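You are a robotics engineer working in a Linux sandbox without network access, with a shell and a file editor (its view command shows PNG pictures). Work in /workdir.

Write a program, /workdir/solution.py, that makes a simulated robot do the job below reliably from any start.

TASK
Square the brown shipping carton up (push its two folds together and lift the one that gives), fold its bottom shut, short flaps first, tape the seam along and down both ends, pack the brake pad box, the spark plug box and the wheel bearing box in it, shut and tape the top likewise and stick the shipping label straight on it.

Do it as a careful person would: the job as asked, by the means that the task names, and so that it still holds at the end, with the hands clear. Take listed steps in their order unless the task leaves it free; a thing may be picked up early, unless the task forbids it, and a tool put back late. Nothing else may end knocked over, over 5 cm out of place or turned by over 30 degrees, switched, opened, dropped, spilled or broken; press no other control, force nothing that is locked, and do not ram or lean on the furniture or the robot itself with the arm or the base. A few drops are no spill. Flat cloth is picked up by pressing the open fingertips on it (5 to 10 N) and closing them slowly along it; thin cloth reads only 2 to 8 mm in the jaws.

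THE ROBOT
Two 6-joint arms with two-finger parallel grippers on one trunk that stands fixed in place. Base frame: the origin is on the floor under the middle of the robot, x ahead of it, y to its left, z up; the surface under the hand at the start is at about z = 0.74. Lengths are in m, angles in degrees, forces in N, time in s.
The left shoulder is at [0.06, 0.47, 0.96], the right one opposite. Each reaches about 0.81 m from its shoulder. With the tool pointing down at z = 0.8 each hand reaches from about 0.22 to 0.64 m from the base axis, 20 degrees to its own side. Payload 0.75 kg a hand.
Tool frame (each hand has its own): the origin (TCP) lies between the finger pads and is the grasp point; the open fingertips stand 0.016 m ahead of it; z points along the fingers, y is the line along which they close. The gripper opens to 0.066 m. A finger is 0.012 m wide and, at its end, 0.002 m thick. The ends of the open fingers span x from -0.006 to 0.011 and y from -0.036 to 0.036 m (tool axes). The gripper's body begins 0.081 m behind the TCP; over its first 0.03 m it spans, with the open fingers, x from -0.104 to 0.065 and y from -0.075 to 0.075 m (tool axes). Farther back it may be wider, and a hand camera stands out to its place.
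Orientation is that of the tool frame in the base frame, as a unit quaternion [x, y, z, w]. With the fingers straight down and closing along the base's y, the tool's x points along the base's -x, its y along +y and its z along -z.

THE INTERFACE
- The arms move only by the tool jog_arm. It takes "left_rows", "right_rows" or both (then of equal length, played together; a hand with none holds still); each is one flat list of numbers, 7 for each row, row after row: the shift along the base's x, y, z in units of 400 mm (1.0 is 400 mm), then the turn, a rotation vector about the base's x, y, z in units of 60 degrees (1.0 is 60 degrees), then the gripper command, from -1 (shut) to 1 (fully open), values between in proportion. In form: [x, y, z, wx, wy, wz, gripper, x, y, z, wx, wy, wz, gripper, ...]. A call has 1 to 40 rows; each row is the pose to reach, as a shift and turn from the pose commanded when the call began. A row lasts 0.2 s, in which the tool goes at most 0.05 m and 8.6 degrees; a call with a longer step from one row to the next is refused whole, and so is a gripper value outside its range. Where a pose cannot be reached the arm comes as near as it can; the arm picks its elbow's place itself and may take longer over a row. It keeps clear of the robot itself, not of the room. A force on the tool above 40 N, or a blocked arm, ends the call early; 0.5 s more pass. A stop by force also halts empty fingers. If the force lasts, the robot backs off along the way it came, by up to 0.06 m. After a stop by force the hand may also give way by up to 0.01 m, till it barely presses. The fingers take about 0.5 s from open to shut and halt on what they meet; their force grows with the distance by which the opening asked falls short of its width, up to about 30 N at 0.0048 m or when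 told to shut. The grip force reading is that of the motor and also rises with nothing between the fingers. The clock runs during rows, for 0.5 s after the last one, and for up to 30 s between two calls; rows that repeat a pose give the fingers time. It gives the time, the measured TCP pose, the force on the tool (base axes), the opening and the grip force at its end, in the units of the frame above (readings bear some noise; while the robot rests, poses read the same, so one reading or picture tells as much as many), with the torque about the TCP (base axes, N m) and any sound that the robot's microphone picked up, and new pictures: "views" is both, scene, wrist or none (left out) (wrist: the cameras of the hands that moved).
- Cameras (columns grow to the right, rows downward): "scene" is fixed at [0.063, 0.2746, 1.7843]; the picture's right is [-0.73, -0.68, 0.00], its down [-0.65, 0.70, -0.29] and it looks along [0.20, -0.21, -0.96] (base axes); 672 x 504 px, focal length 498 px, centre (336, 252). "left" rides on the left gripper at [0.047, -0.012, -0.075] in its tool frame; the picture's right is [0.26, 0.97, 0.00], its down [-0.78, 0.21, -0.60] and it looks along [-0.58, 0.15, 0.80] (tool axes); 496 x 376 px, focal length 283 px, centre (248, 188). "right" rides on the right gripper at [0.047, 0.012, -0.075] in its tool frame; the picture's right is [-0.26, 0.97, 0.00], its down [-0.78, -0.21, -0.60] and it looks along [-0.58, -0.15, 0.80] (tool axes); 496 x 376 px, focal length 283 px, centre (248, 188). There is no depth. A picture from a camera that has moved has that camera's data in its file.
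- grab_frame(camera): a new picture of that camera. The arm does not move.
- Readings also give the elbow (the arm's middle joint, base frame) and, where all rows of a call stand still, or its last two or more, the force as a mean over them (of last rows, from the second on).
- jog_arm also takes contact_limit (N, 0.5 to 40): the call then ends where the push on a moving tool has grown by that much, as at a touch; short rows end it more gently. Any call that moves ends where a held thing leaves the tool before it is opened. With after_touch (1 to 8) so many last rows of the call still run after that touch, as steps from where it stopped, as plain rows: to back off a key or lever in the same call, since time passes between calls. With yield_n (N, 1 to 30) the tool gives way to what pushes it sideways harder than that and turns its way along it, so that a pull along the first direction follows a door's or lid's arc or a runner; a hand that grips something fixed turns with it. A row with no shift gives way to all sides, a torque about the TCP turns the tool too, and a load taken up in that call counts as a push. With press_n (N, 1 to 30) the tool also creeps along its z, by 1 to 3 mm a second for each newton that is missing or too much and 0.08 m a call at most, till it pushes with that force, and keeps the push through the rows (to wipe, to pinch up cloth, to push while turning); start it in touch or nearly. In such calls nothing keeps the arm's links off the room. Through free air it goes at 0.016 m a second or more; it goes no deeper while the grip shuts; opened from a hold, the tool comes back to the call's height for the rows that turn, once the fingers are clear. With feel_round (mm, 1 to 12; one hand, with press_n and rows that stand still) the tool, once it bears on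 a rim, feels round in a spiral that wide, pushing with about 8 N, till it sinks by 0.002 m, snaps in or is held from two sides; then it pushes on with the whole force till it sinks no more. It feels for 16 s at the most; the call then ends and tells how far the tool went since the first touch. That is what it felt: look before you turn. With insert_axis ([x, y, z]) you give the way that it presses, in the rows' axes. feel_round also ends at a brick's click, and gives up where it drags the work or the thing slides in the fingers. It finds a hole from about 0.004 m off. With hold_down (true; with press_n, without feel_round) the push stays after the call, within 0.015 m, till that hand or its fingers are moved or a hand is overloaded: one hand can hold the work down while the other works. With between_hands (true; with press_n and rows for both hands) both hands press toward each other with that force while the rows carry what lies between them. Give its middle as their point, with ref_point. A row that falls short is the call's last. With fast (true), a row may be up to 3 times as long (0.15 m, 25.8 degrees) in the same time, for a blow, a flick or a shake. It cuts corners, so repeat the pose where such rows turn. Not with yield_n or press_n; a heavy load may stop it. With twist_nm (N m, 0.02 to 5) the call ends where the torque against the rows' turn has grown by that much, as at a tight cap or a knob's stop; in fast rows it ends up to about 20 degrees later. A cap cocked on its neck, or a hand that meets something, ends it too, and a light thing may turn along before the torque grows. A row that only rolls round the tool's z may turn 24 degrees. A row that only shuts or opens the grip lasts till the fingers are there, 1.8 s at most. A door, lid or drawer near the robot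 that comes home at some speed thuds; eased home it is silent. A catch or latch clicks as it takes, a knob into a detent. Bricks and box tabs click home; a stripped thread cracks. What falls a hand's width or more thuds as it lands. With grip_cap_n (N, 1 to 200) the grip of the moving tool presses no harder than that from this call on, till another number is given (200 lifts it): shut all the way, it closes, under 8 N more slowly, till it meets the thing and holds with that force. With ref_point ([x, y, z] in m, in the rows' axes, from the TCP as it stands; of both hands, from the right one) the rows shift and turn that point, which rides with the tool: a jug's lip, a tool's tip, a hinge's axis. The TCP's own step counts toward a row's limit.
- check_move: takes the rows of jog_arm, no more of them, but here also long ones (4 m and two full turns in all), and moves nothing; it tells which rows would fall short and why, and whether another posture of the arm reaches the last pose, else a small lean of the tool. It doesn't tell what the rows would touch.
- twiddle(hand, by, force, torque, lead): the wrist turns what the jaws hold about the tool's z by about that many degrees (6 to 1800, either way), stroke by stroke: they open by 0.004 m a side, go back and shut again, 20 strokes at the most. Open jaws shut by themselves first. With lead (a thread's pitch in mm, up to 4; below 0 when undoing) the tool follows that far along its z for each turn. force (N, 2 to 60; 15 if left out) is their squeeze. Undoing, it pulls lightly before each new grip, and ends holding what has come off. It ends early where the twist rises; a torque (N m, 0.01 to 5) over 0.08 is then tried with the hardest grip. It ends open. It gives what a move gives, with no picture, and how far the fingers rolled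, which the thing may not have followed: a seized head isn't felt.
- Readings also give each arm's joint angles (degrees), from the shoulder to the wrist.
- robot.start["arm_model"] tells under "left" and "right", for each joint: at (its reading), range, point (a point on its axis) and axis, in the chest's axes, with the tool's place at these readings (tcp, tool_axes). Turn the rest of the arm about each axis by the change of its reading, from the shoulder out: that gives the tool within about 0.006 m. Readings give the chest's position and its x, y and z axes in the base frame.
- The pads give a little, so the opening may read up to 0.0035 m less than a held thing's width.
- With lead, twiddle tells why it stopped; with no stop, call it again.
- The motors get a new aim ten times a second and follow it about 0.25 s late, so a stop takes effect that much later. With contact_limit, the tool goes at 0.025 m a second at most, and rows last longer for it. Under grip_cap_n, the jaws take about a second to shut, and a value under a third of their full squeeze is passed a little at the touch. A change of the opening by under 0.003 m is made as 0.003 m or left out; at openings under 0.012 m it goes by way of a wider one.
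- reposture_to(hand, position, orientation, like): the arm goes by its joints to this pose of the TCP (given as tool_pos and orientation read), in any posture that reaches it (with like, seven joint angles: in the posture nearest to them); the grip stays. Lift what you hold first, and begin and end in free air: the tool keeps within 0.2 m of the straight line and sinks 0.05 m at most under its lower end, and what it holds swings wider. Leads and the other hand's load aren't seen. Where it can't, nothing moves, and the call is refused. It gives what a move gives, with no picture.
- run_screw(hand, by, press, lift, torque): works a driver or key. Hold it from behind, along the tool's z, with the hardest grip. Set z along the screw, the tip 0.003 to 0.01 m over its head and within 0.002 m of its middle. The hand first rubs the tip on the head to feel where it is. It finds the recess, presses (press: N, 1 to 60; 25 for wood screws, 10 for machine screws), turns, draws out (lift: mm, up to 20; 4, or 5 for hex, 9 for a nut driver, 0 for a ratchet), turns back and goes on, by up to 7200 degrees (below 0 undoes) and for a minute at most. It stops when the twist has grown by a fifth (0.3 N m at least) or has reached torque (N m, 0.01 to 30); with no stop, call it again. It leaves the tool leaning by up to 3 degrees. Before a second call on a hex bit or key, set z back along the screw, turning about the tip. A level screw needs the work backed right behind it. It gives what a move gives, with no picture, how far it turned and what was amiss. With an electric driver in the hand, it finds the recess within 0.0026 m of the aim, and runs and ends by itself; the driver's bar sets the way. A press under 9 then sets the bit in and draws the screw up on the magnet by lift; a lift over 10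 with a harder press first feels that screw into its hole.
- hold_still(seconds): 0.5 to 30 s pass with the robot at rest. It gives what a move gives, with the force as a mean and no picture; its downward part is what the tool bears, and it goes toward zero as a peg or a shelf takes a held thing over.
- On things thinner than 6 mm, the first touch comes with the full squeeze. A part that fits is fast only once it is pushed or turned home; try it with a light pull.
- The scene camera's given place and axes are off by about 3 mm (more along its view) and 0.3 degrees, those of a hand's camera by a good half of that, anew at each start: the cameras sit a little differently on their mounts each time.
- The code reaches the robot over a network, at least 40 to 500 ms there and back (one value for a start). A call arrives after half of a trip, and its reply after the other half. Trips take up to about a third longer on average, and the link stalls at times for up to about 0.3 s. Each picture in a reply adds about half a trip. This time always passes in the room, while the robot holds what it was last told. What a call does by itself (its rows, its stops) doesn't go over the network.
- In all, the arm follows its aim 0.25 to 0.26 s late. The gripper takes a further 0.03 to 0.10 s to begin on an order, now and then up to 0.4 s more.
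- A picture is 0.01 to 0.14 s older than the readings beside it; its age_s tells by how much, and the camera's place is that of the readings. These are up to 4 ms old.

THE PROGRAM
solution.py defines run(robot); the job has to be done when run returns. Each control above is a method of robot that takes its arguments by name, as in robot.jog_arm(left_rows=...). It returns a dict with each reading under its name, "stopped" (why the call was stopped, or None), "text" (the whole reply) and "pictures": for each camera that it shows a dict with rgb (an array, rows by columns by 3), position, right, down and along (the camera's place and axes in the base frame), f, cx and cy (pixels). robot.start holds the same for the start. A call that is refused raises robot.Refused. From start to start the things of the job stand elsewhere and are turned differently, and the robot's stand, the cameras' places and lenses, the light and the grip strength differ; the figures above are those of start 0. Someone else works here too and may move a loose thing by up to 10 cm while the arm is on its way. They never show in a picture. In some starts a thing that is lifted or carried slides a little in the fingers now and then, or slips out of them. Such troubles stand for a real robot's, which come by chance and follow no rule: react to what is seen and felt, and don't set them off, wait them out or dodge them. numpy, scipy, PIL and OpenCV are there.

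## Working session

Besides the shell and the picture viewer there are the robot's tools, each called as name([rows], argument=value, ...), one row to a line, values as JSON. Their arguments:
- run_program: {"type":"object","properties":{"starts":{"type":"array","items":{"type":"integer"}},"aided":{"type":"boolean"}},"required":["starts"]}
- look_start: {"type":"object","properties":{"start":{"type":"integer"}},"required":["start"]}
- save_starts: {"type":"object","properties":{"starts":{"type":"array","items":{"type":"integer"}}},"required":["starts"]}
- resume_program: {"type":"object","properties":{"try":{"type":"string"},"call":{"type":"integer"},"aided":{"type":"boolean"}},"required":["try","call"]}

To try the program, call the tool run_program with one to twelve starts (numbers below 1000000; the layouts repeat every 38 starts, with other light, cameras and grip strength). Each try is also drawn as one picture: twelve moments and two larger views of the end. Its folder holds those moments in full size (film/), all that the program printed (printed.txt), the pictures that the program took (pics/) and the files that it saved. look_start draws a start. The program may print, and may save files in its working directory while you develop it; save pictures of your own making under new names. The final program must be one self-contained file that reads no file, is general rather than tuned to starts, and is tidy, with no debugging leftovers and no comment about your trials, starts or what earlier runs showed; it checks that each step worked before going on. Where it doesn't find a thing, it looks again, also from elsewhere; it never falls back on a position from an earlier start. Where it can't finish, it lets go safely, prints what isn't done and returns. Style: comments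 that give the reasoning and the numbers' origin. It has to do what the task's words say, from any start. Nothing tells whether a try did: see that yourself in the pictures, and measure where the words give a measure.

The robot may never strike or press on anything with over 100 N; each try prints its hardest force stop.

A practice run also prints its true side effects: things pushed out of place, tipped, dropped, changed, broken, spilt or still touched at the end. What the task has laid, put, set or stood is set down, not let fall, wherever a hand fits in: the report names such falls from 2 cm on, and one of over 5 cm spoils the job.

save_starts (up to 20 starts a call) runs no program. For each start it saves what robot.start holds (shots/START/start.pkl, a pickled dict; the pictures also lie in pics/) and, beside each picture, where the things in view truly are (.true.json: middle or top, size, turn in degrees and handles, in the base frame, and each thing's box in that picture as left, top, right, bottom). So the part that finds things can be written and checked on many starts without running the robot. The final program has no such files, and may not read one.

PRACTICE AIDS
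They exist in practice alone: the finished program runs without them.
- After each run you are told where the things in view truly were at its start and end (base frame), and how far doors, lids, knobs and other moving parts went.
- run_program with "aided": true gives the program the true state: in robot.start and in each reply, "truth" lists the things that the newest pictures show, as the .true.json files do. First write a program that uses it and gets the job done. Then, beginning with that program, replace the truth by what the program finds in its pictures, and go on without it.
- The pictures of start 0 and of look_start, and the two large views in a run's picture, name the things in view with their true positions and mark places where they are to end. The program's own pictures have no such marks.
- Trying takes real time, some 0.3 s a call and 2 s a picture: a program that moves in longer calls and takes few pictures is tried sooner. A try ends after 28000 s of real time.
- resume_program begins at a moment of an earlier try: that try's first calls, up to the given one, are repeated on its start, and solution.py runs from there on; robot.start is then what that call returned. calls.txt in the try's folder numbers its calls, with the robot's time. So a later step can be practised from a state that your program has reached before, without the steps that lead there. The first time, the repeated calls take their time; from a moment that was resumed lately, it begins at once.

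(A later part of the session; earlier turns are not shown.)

View /tmp/m.png

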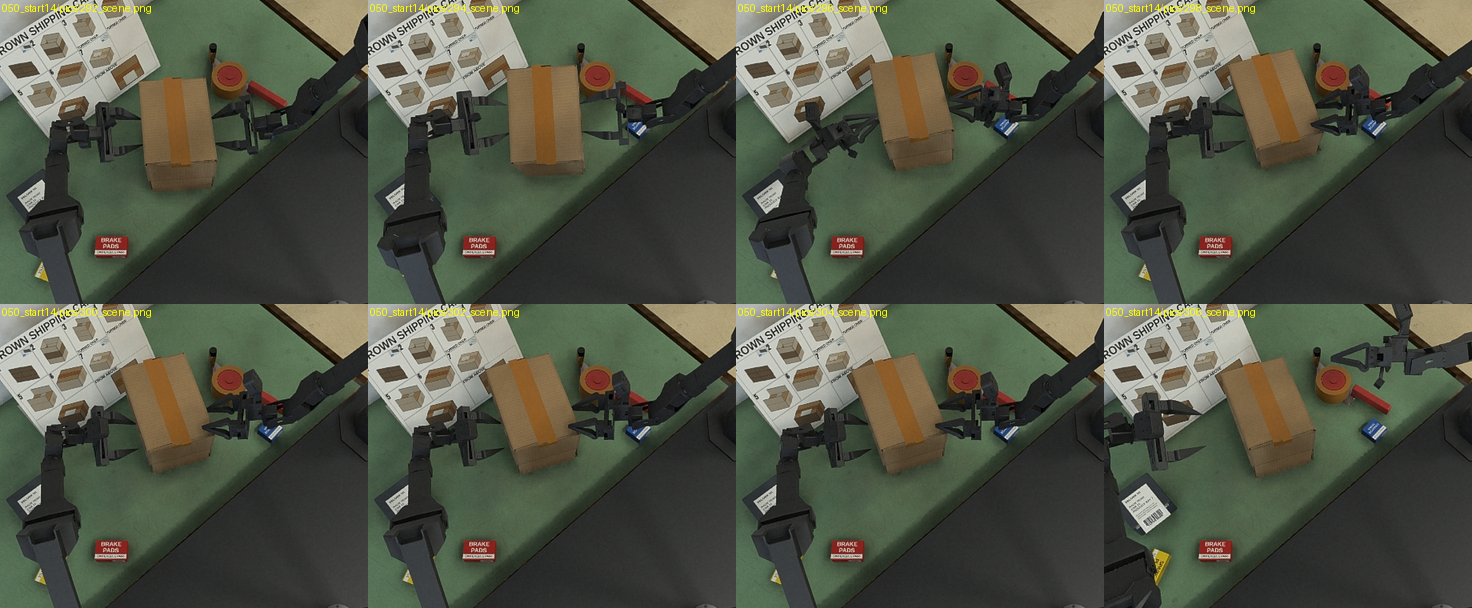

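```bash
cd /workdir; ls dev; ls | head -80
```

```text
core.py
dbg.py
dbg_geo.py
e1.py
e10.py
e11.py
e12.py
e13.py
e13_plough.py
e14.py
e15.py
e16.py
e17.py
e18.py
e19.py
e2.py
e20.py
e21.py
e22.py
e23.py
e3.py
e4.py
e5.py
e6.py
e7.py
e8.py
e9.py
face.py
k1.py
k2.py
kin.py
last.sh
layouts.py
lib0.py
mont.py
tapelib.py
vis.py
dev
pics
runs
shots
solution.py
start0
```

```bash
cd /workdir; cat dev/core.py
```

```text
import math

import cv2
import numpy as np
from scipy import ndimage, optimize
from scipy.spatial.transform import Rotation

LOG, CLIPS = [], []  # DEBUG
X, Y, Z = np.eye(3)
TABLE = 0.74
OPEN = 0.066


# ---------------------------------------------------------------- geometry

def unit(v):
    v = np.asarray(v, float)
    return v / np.linalg.norm(v)


def rot(axis, degrees):
    return Rotation.from_rotvec(unit(axis) * math.radians(degrees)).as_matrix()


def heading(degrees):
    return np.array([math.cos(math.radians(degrees)), math.sin(math.radians(degrees)), 0.0])


def azimuth(v):
    return math.degrees(math.atan2(v[1], v[0]))


def wrap(degrees, period=360.0):
    return (degrees + period / 2) % period - period / 2


def turn_between(a, b):
    """Rotation vector in degrees that takes orientation a to b."""
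    return np.degrees(Rotation.from_matrix(b @ a.T).as_rotvec())


DOWN = np.diag([-1.0, 1.0, -1.0])


def tilt(toward, lean, roll=0.0):
    """Fingers leaning off straight down so that they point toward an azimuth.
    Roll 0: jaws side by side, camera underneath; +-90: one jaw over the other."""
    return rot(Z, toward) @ rot(Y, -lean) @ DOWN @ rot(Z, roll)


TIP = np.array([0.0, 0.0, 0.0155])


def at(point, axes, offset=TIP):
    """The tool pose that puts a point of the tool (the shut fingertips) at a place."""
    return np.asarray(point, float) - axes @ offset, axes


# ---------------------------------------------------------------- the arms

UPPER, FORE, HAND, ELBOW_OFFSET = 0.3059, 0.300, 0.1998, 11.31
JOINT_RANGE = np.array([[-175, 175], [-104, 70], [2, 178], [-175, 175], [-105, 126], [-175, 175]])
FRICTION = np.array([0.27, 0.50, 0.42, 0.11, 0.11, 0.28])
SOFTNESS = np.array([0.82, 0.30, 0.30, 0.75, 0.30, 2.0])
SLACK = np.zeros(3)


class Arm:
    def __init__(self, name, reading):
        self.name = name
        self.side = 1 if name == 'left' else -1
        self.shoulder = np.array([0.06, 0.47 * self.side, 0.96])
        self.read(reading)
        self.grip = self.width
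        self.slack = np.zeros(6)
        self.push = np.zeros(3)
        self.contact = self.load_at = np.zeros(3)
        self.load = 0.0
        self.command = (self.forward(self.joints + self.sag(self.joints))[0], DOWN)
        self.aim = (self.pos, self.axes)
        if reading['time_s'] > 0: self.command = self.forward(self.joints + self.sag(self.joints)); self.grip = 0 if self.squeeze > 8 else self.width  # DEBUG

    def read(self, reading):
        self.pos = np.array(reading[self.name + '_tool_pos'], float)
        self.axes = Rotation.from_quat(reading[self.name + '_orientation']).as_matrix()
        self.force = np.array(reading[self.name + '_wrist_force'], float)
        self.width = reading[self.name + '_width']
        self.squeeze = reading[self.name + '_grasp_force']
        q = np.delete(reading[self.name + '_joint angles'], 2).astype(float)
        q[[0, 3, 5]] *= -self.side
        self.joints = self.inverse(self.pos, self.axes, q)

    def point(self, offset=TIP):
        return self.pos + self.axes @ offset

    def forward(self, q):
        waist = rot(Z, q[0])
        fore = waist @ rot(Y, q[1] + q[2])
        axes = fore @ rot(Z, q[3]) @ rot(Y, q[4]) @ rot(Z, q[5])
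        elbow = self.shoulder + UPPER * (waist @ rot(Y, q[1] + ELBOW_OFFSET))[:, 2]
        return elbow + FORE * fore[:, 2] + HAND * axes[:, 2], axes

    def inverse(self, pos, axes, near=None):
        w = pos - HAND * axes[:, 2] - self.shoulder
        d = min(np.linalg.norm(w), UPPER + FORE - 1e-6)
        waist = azimuth(w)
        pitch = math.degrees(math.atan2(math.hypot(w[0], w[1]), w[2]))
        upper = pitch - math.degrees(math.acos((UPPER ** 2 + d * d - FORE ** 2) / (2 * UPPER * d)))
        fore = pitch + math.degrees(math.acos((FORE ** 2 + d * d - UPPER ** 2) / (2 * FORE * d)))
        m = (rot(Z, waist) @ rot(Y, fore)).T @ axes
        wrist = np.degrees([math.atan2(m[1, 2], m[0, 2]), math.acos(np.clip(m[2, 2], -1, 1)),
                            math.atan2(m[2, 1], -m[2, 0])])
        if near is not None:
            both = [near[3:] + wrap(c - near[3:]) for c in (wrist, wrist * [1, -1, 1] + [180, 0, 180])]
            wrist = min(both, key=lambda c: np.abs(c - near[3:]).sum())
        return np.r_[waist, upper - ELBOW_OFFSET, fore - upper + ELBOW_OFFSET, wrist]

    def posture(self, pos, axes, near):
        """Of the two ways in which the wrist reaches a pose, the one that fits its ranges and is nearer."""
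        q = self.inverse(pos, axes)
        both = (q, np.r_[q[:3], wrap(q[3:] * [1, -1, 1] + [180, 0, 180])])
        return min(both, key=lambda c: np.abs(c - near)[3:] @ [1.5, 1, 1]
                   + 40 * np.maximum(0, np.maximum(JOINT_RANGE[:, 0] + 6 - c, c - JOINT_RANGE[:, 1] + 6)).sum())

    def sag(self, q):
        """Degrees to add to each joint to make up for the arm's weight."""
        upper, fore, roll, bend = np.radians([q[1] + ELBOW_OFFSET, q[1] + q[2], q[3], q[4]])
        elbow, wrist = UPPER * math.sin(upper), FORE * math.sin(fore)
        hand = HAND * (math.sin(fore) * math.cos(bend) + math.cos(fore) * math.cos(roll) * math.sin(bend))
        return np.array([0, -2.9 * elbow - 1.8 * wrist - 1.3 * hand, -1.8 * wrist - 1.0 * hand,
                         2.5 * HAND * math.sin(fore) * math.sin(roll) * math.sin(bend),
                         -1.6 * HAND * (math.cos(fore) * math.sin(bend) + math.sin(fore) * math.cos(roll) * math.cos(bend)), 0])

    def strain(self, q, push):
        """Degrees to add to each joint so that the hand bears its load and pushes with this force."""
        if not (push.any() or self.load):
            return np.zeros(6)
        return SOFTNESS * (self.levers(q, self.contact) @ push + self.levers(q, self.load_at) @ (self.load * Z))

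    def levers(self, q, offset):
        """Metres that a point of the tool moves for a radian of each joint."""
        places = np.array([pos + axes @ offset for pos, axes in map(self.forward, q + 0.01 * np.eye(7, 6, -1))])
        return (places[1:] - places[0]) / math.radians(0.01)

    def lead(self, path):
        """The commands under which the tool follows these poses."""
        before = self.inverse(*self.aim, self.joints)
        slack, out = self.slack, []
        for pos, axes, grip, push in path:
            q = np.clip(self.inverse(pos, axes, before), JOINT_RANGE[:, 0] + 4, JOINT_RANGE[:, 1] - 4)
            if np.abs(q - self.inverse(pos, axes, before)).max() > 1: CLIPS.append((self.name, np.round(self.inverse(pos, axes, before))))  # DEBUG
            slack = np.clip(slack + 15 * (q - before), -FRICTION, FRICTION)
            before = q
            out.append((*self.forward(q + self.sag(q) + slack + self.strain(q, push)), grip, push, slack, (pos, axes)))
        return out

    def learn(self):
        """After a move through free air: whatever is left between aim and reading is an
        error in the estimate of the command."""
        q = self.joints
        model = self.forward(q + self.sag(q) + self.slack + self.strain(q, self.push))
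        self.command = model
        self.aim = (self.pos, self.axes)

    def rebase(self):
        """After a stop the robot takes the measured pose as its command."""
        self.command = self.aim = (self.pos, self.axes)
        self.push = np.zeros(3)
        self.slack = np.clip(-self.sag(self.joints), -FRICTION, FRICTION)


class Rig:
    def __init__(self, robot):
        self.robot = robot
        self.reading = robot.start
        self.left, self.right = Arm('left', robot.start), Arm('right', robot.start)
        self.arms = (self.left, self.right)

    def move(self, paths, speed=0.15, turn=35.0, free=True, wait=0, **options):
        """paths: {arm: waypoint or list of waypoints (pos, axes, opening)}; None keeps a value."""
        paths = {a: [w] if isinstance(w, tuple) else list(w) for a, w in paths.items()}
        dense = {a: [] for a in paths}
        now = {a: (*a.aim, a.grip, a.push) for a in paths}
        for i in range(max(map(len, paths.values()))):
            goal = {}
            for a, w in paths.items():
                target = (tuple(w[min(i, len(w) - 1)]) + (None,) * 3)[:4]
                goal[a] = tuple(c if t is None else np.asarray(t, float)
                                for c, t in zip(now[a], target))
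            turns = {a: turn_between(now[a][1], goal[a][1]) for a in paths}
            n = max(1, *(math.ceil(max(np.linalg.norm(goal[a][0] - now[a][0]) / speed,
                                       np.linalg.norm(turns[a]) / turn,
                                       np.linalg.norm(goal[a][3] - now[a][3]) / 15) / 0.2 - 1e-6) for a in paths))
            for a in paths:
                for f in np.arange(1, n + 1) / n:
                    dense[a].append((now[a][0] + f * (goal[a][0] - now[a][0]),
                                     Rotation.from_rotvec(np.radians(f * turns[a])).as_matrix() @ now[a][1],
                                     *(now[a][k] + f * (goal[a][k] - now[a][k]) for k in (2, 3))))
            now = goal
        rows = {a: a.lead(dense[a] + dense[a][-1:] * wait) for a in paths}
        if CLIPS: print('CLIP', len(CLIPS), CLIPS[len(CLIPS) // 2]); CLIPS.clear()  # DEBUG
        done = self._play(rows, options)
        if done and free:
            for a in paths:
                a.learn()
        return done

    def _play(self, rows, options):
        # split any step that the lead has made longer than a row may be (0.05 m, 8.6 degrees)
        steps, last = {a: [] for a in rows}, {a: a.command for a in rows}
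        for i in range(len(next(iter(rows.values())))):
            turns = {a: turn_between(last[a][1], rows[a][i][1]) for a in rows}
            n = max(math.ceil(max(np.linalg.norm(rows[a][i][0] - last[a][0]) / 0.049,
                                  np.linalg.norm(turns[a]) / 8.5, 0.1)) for a in rows)
            for a in rows:
                for f in np.arange(1, n + 1) / n:
                    steps[a].append((last[a][0] + f * (rows[a][i][0] - last[a][0]),
                                     Rotation.from_rotvec(np.radians(f * turns[a])).as_matrix() @ last[a][1],
                                     *rows[a][i][2:]))
                last[a] = rows[a][i][:2]
        total, first = len(next(iter(steps.values()))), 0
        while first < total:
            end = first + 1
            while end < min(total, first + 40) and all(
                    np.linalg.norm(turn_between(a.command[1], steps[a][end][1])) < 170 for a in rows):
                end += 1
            call = {a.name + '_rows': [float(v) for pos, axes, grip, *_ in steps[a][first:end]
                                       for v in (*((pos - a.command[0]) / 0.4), *(turn_between(a.command[1], axes) / 60),
                                                 np.clip(2 * grip / OPEN - 1, -1, 1))] for a in rows}
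            self.reading = self.robot.jog_arm(**call, **options)
            for a in self.arms:
                a.read(self.reading)
            for a in rows:
                pos, axes, a.grip, a.push, a.slack, a.aim = steps[a][end - 1]
                a.command = (pos, axes)
            LOG.extend((a.name, a.inverse(*a.command, a.joints) - a.sag(a.joints), a.joints, a.force, self.reading[a.name + '_moment']) for a in rows)  # DEBUG
            rem = [l for l in self.reading['text'].split('\n') if l and not l.startswith(('left_', 'right_', 'chest', 'time_s', 'left joints', 'right joints', 'stops so far'))]  # DEBUG
            if rem: print('REMARK', self.reading['time_s'], rem)  # DEBUG
            if self.reading['stopped']:
                for a in rows:
                    a.rebase()
                return False
            if 'out of reach' in self.reading['text']:
                for a in rows:
                    a.push = np.zeros(3)
                    a.learn()
                return False
            first = end
        return True

    def swing(self, goals, speed=0.2, turn=40.0):
        """Go to poses in a straight line, turning the hand the way that keeps the wrist's joints in range."""
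        paths = {}
        for a, goal in goals.items():
            start = a.inverse(*a.aim, a.joints)
            end = a.posture(*goal[:2], start)
            paths[a] = [(a.aim[0] + f * (goal[0] - a.aim[0]), a.forward(start + f * (end - start))[1], *goal[2:])
                        for f in np.arange(1, 17) / 16]
        return self.move(paths, speed=speed, turn=turn)

    def place(self, paths, within=0.0012, tries=3, **options):
        """Move through free air and correct until the readings are on the last waypoint."""
        if not self.move(paths, **options):
            return False
        goals = {a: (w if isinstance(w, tuple) else w[-1])[:2] for a, w in paths.items()}
        for _ in range(tries):
            off = {a: g for a, g in goals.items() if np.linalg.norm(g[0] - a.pos) > within}
            if not off or not self.move(off):
                break
        return all(np.linalg.norm(g[0] - a.pos) < within + 0.003 for a, g in goals.items())

    def look(self, camera='scene'):
        return self.robot.grab_frame(camera=camera)['pictures'][camera]
```

```bash
cd /workdir; cat dev/dbg.py; cat dev/e23.py; cat dev/last.sh
```

```text
np.set_printoptions(linewidth=200, suppress=True, precision=4)
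def truth(rig, cam='scene'):
    r = rig.robot.grab_frame(camera=cam)
    return {t['name'].replace('brown shipping carton', 'C').replace(' flap', '').replace('bottom', 'bot').replace('C ', ''): t for t in r.get('truth', [])}
def state(rig, cam='scene', names=()):
    T = truth(rig, cam)
    a = T['left wall']['now'] if 'left wall' in T else (T['right wall']['now'] if 'right wall' in T else (180 - T['back wall']['now'] if 'back wall' in T else None))
    c = T.get('C', {})
    print('  t', rig.reading['time_s'], 'ang', a, c.get('centre'), 'yaw', c.get('yaw'), 'tilt', c.get('tilt'), {k: v['now'] for k, v in sorted(T.items()) if k.endswith(('top', 'bot')) and abs(v['now']) > 1},
          [(k, v.get('centre'), v.get('yaw'), v.get('tilt')) for k, v in T.items() if any(n in k for n in names)] or '')
    T['ang'] = a
    return T
def show(*arms, offs=None):
    for i, a in enumerate(arms):
        print(' ', a.name[0], 'lag', np.round((a.pos - a.aim[0]) * 1000).astype(int), 'F', np.round(a.force).astype(int), 'tip', np.round(a.point(TIP if offs is None else offs[i]), 4), end='')
def quiet_end():
    import pickle; pickle.dump(LOG, open('log.pkl', 'wb'))
    print('\n' * 3 + ' ' * 3000)
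def jaw(axes, toward):
    """offset of the open fingertip that lies toward a direction"""
    return np.array([0, 0.033 * np.sign(axes[:, 1] @ toward), 0.0155])
def gunaxes(toward, psi, lean=0):
    z = -heading(toward); x = -Z; G = np.c_[x, np.cross(z, x), z]
    return rot(heading(toward + 90), lean) @ G @ rot(Z, psi)
def raw(rig, cam='scene', keys=('gun', 'tape')):
    r = rig.robot.grab_frame(camera=cam)
    for t in r.get('truth', []):
        if any(k in t['name'] for k in keys): print('   ', {k: v for k, v in t.items() if k not in ('box',)})
def tframe(rig, T=None):
    """true middle, seam azimuth (left end -> right end) and corner angle of the standing carton"""
    T = T or state(rig)
    yaw = next(T[k]['yaw'] for k in ('C', 'inside') if k in T); a = T['ang']
    for p, q in (('left wall', 'right wall'), ('C', 'back wall'), ('front bot', 'back bot')):
        if p in T and q in T: return (np.array(T[p]['centre']) + T[q]['centre']) / 2 * [1, 1, 0], yaw, a
    return np.array(T['C']['centre']) * [1, 1, 0] + 0.087 * heading(yaw + 90), yaw, a
def run(robot):
    rig=Rig(robot); L,R=rig.arms
    c,yaw,a=tframe(rig); v=heading(yaw+90); u=heading(yaw)
    def clamp(z,phi,gap,F,pitch):
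        out={}
        for a,s in ((L,1),(R,-1)):
            A=rot(v,phi)@tilt(azimuth(-s*v),90,0)@rot(Y,pitch[s<0])
            out[a]=at(c+z*Z+s*(0.091+gap)*v,A)+(OPEN,-s*F*v)
        return out
    def go(*seq,speed=0.06,**kw):
        w=[clamp(*s) for s in seq]; rig.move({a:[x[a] for x in w] for a in (L,R)},speed=speed,turn=25,free=False,**kw); show(L,R); print(np.round(L.joints),np.round(R.joints)); state(rig)
    rig.swing(clamp(0.98,165,0.045,0,(-45,-45))); print(L.joints,R.joints)
    rig.place(clamp(0.865,165,0.02,0,(-28,-20)))
    go((0.865,165,0,0,(-28,-20)),(0.865,165,0,7,(-28,-20)),speed=0.02)
    go((0.90,165,0,7,(-28,-20)),(0.935,150,0,7,(-28,-15)))
    go((0.94,120,0,7,(-28,-10)),(0.94,75,0,7,(-25,0)))
    go((0.94,45,0,7,(-10,10)),(0.93,15,0,7,(10,20)),(0.89,-15,0,7,(25,25)))
    go((0.82,-15,0,7,(32,28)))
    go((0.80,-15,0,7,(32,28)),speed=0.02)
    go((0.80,-15,0,0,(32,28)),(0.80,-15,0.03,0,(32,28)),speed=0.03)
    rig.move({L:(L.pos+0.05*v+0.2*Z-0.1*u,),R:(R.pos-0.05*v+0.2*Z,)}); state(rig)
    quiet_end()
#!/bin/bash
# last.sh [n]: printed text of the newest run(s)
for d in $(ls -d /workdir/runs/* | tail -${1:-1}); do echo "== $d"; grep -v '^ *$' $d/printed.txt | sed 's/  */ /g' | cut -c1-${2:-260}; done
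```

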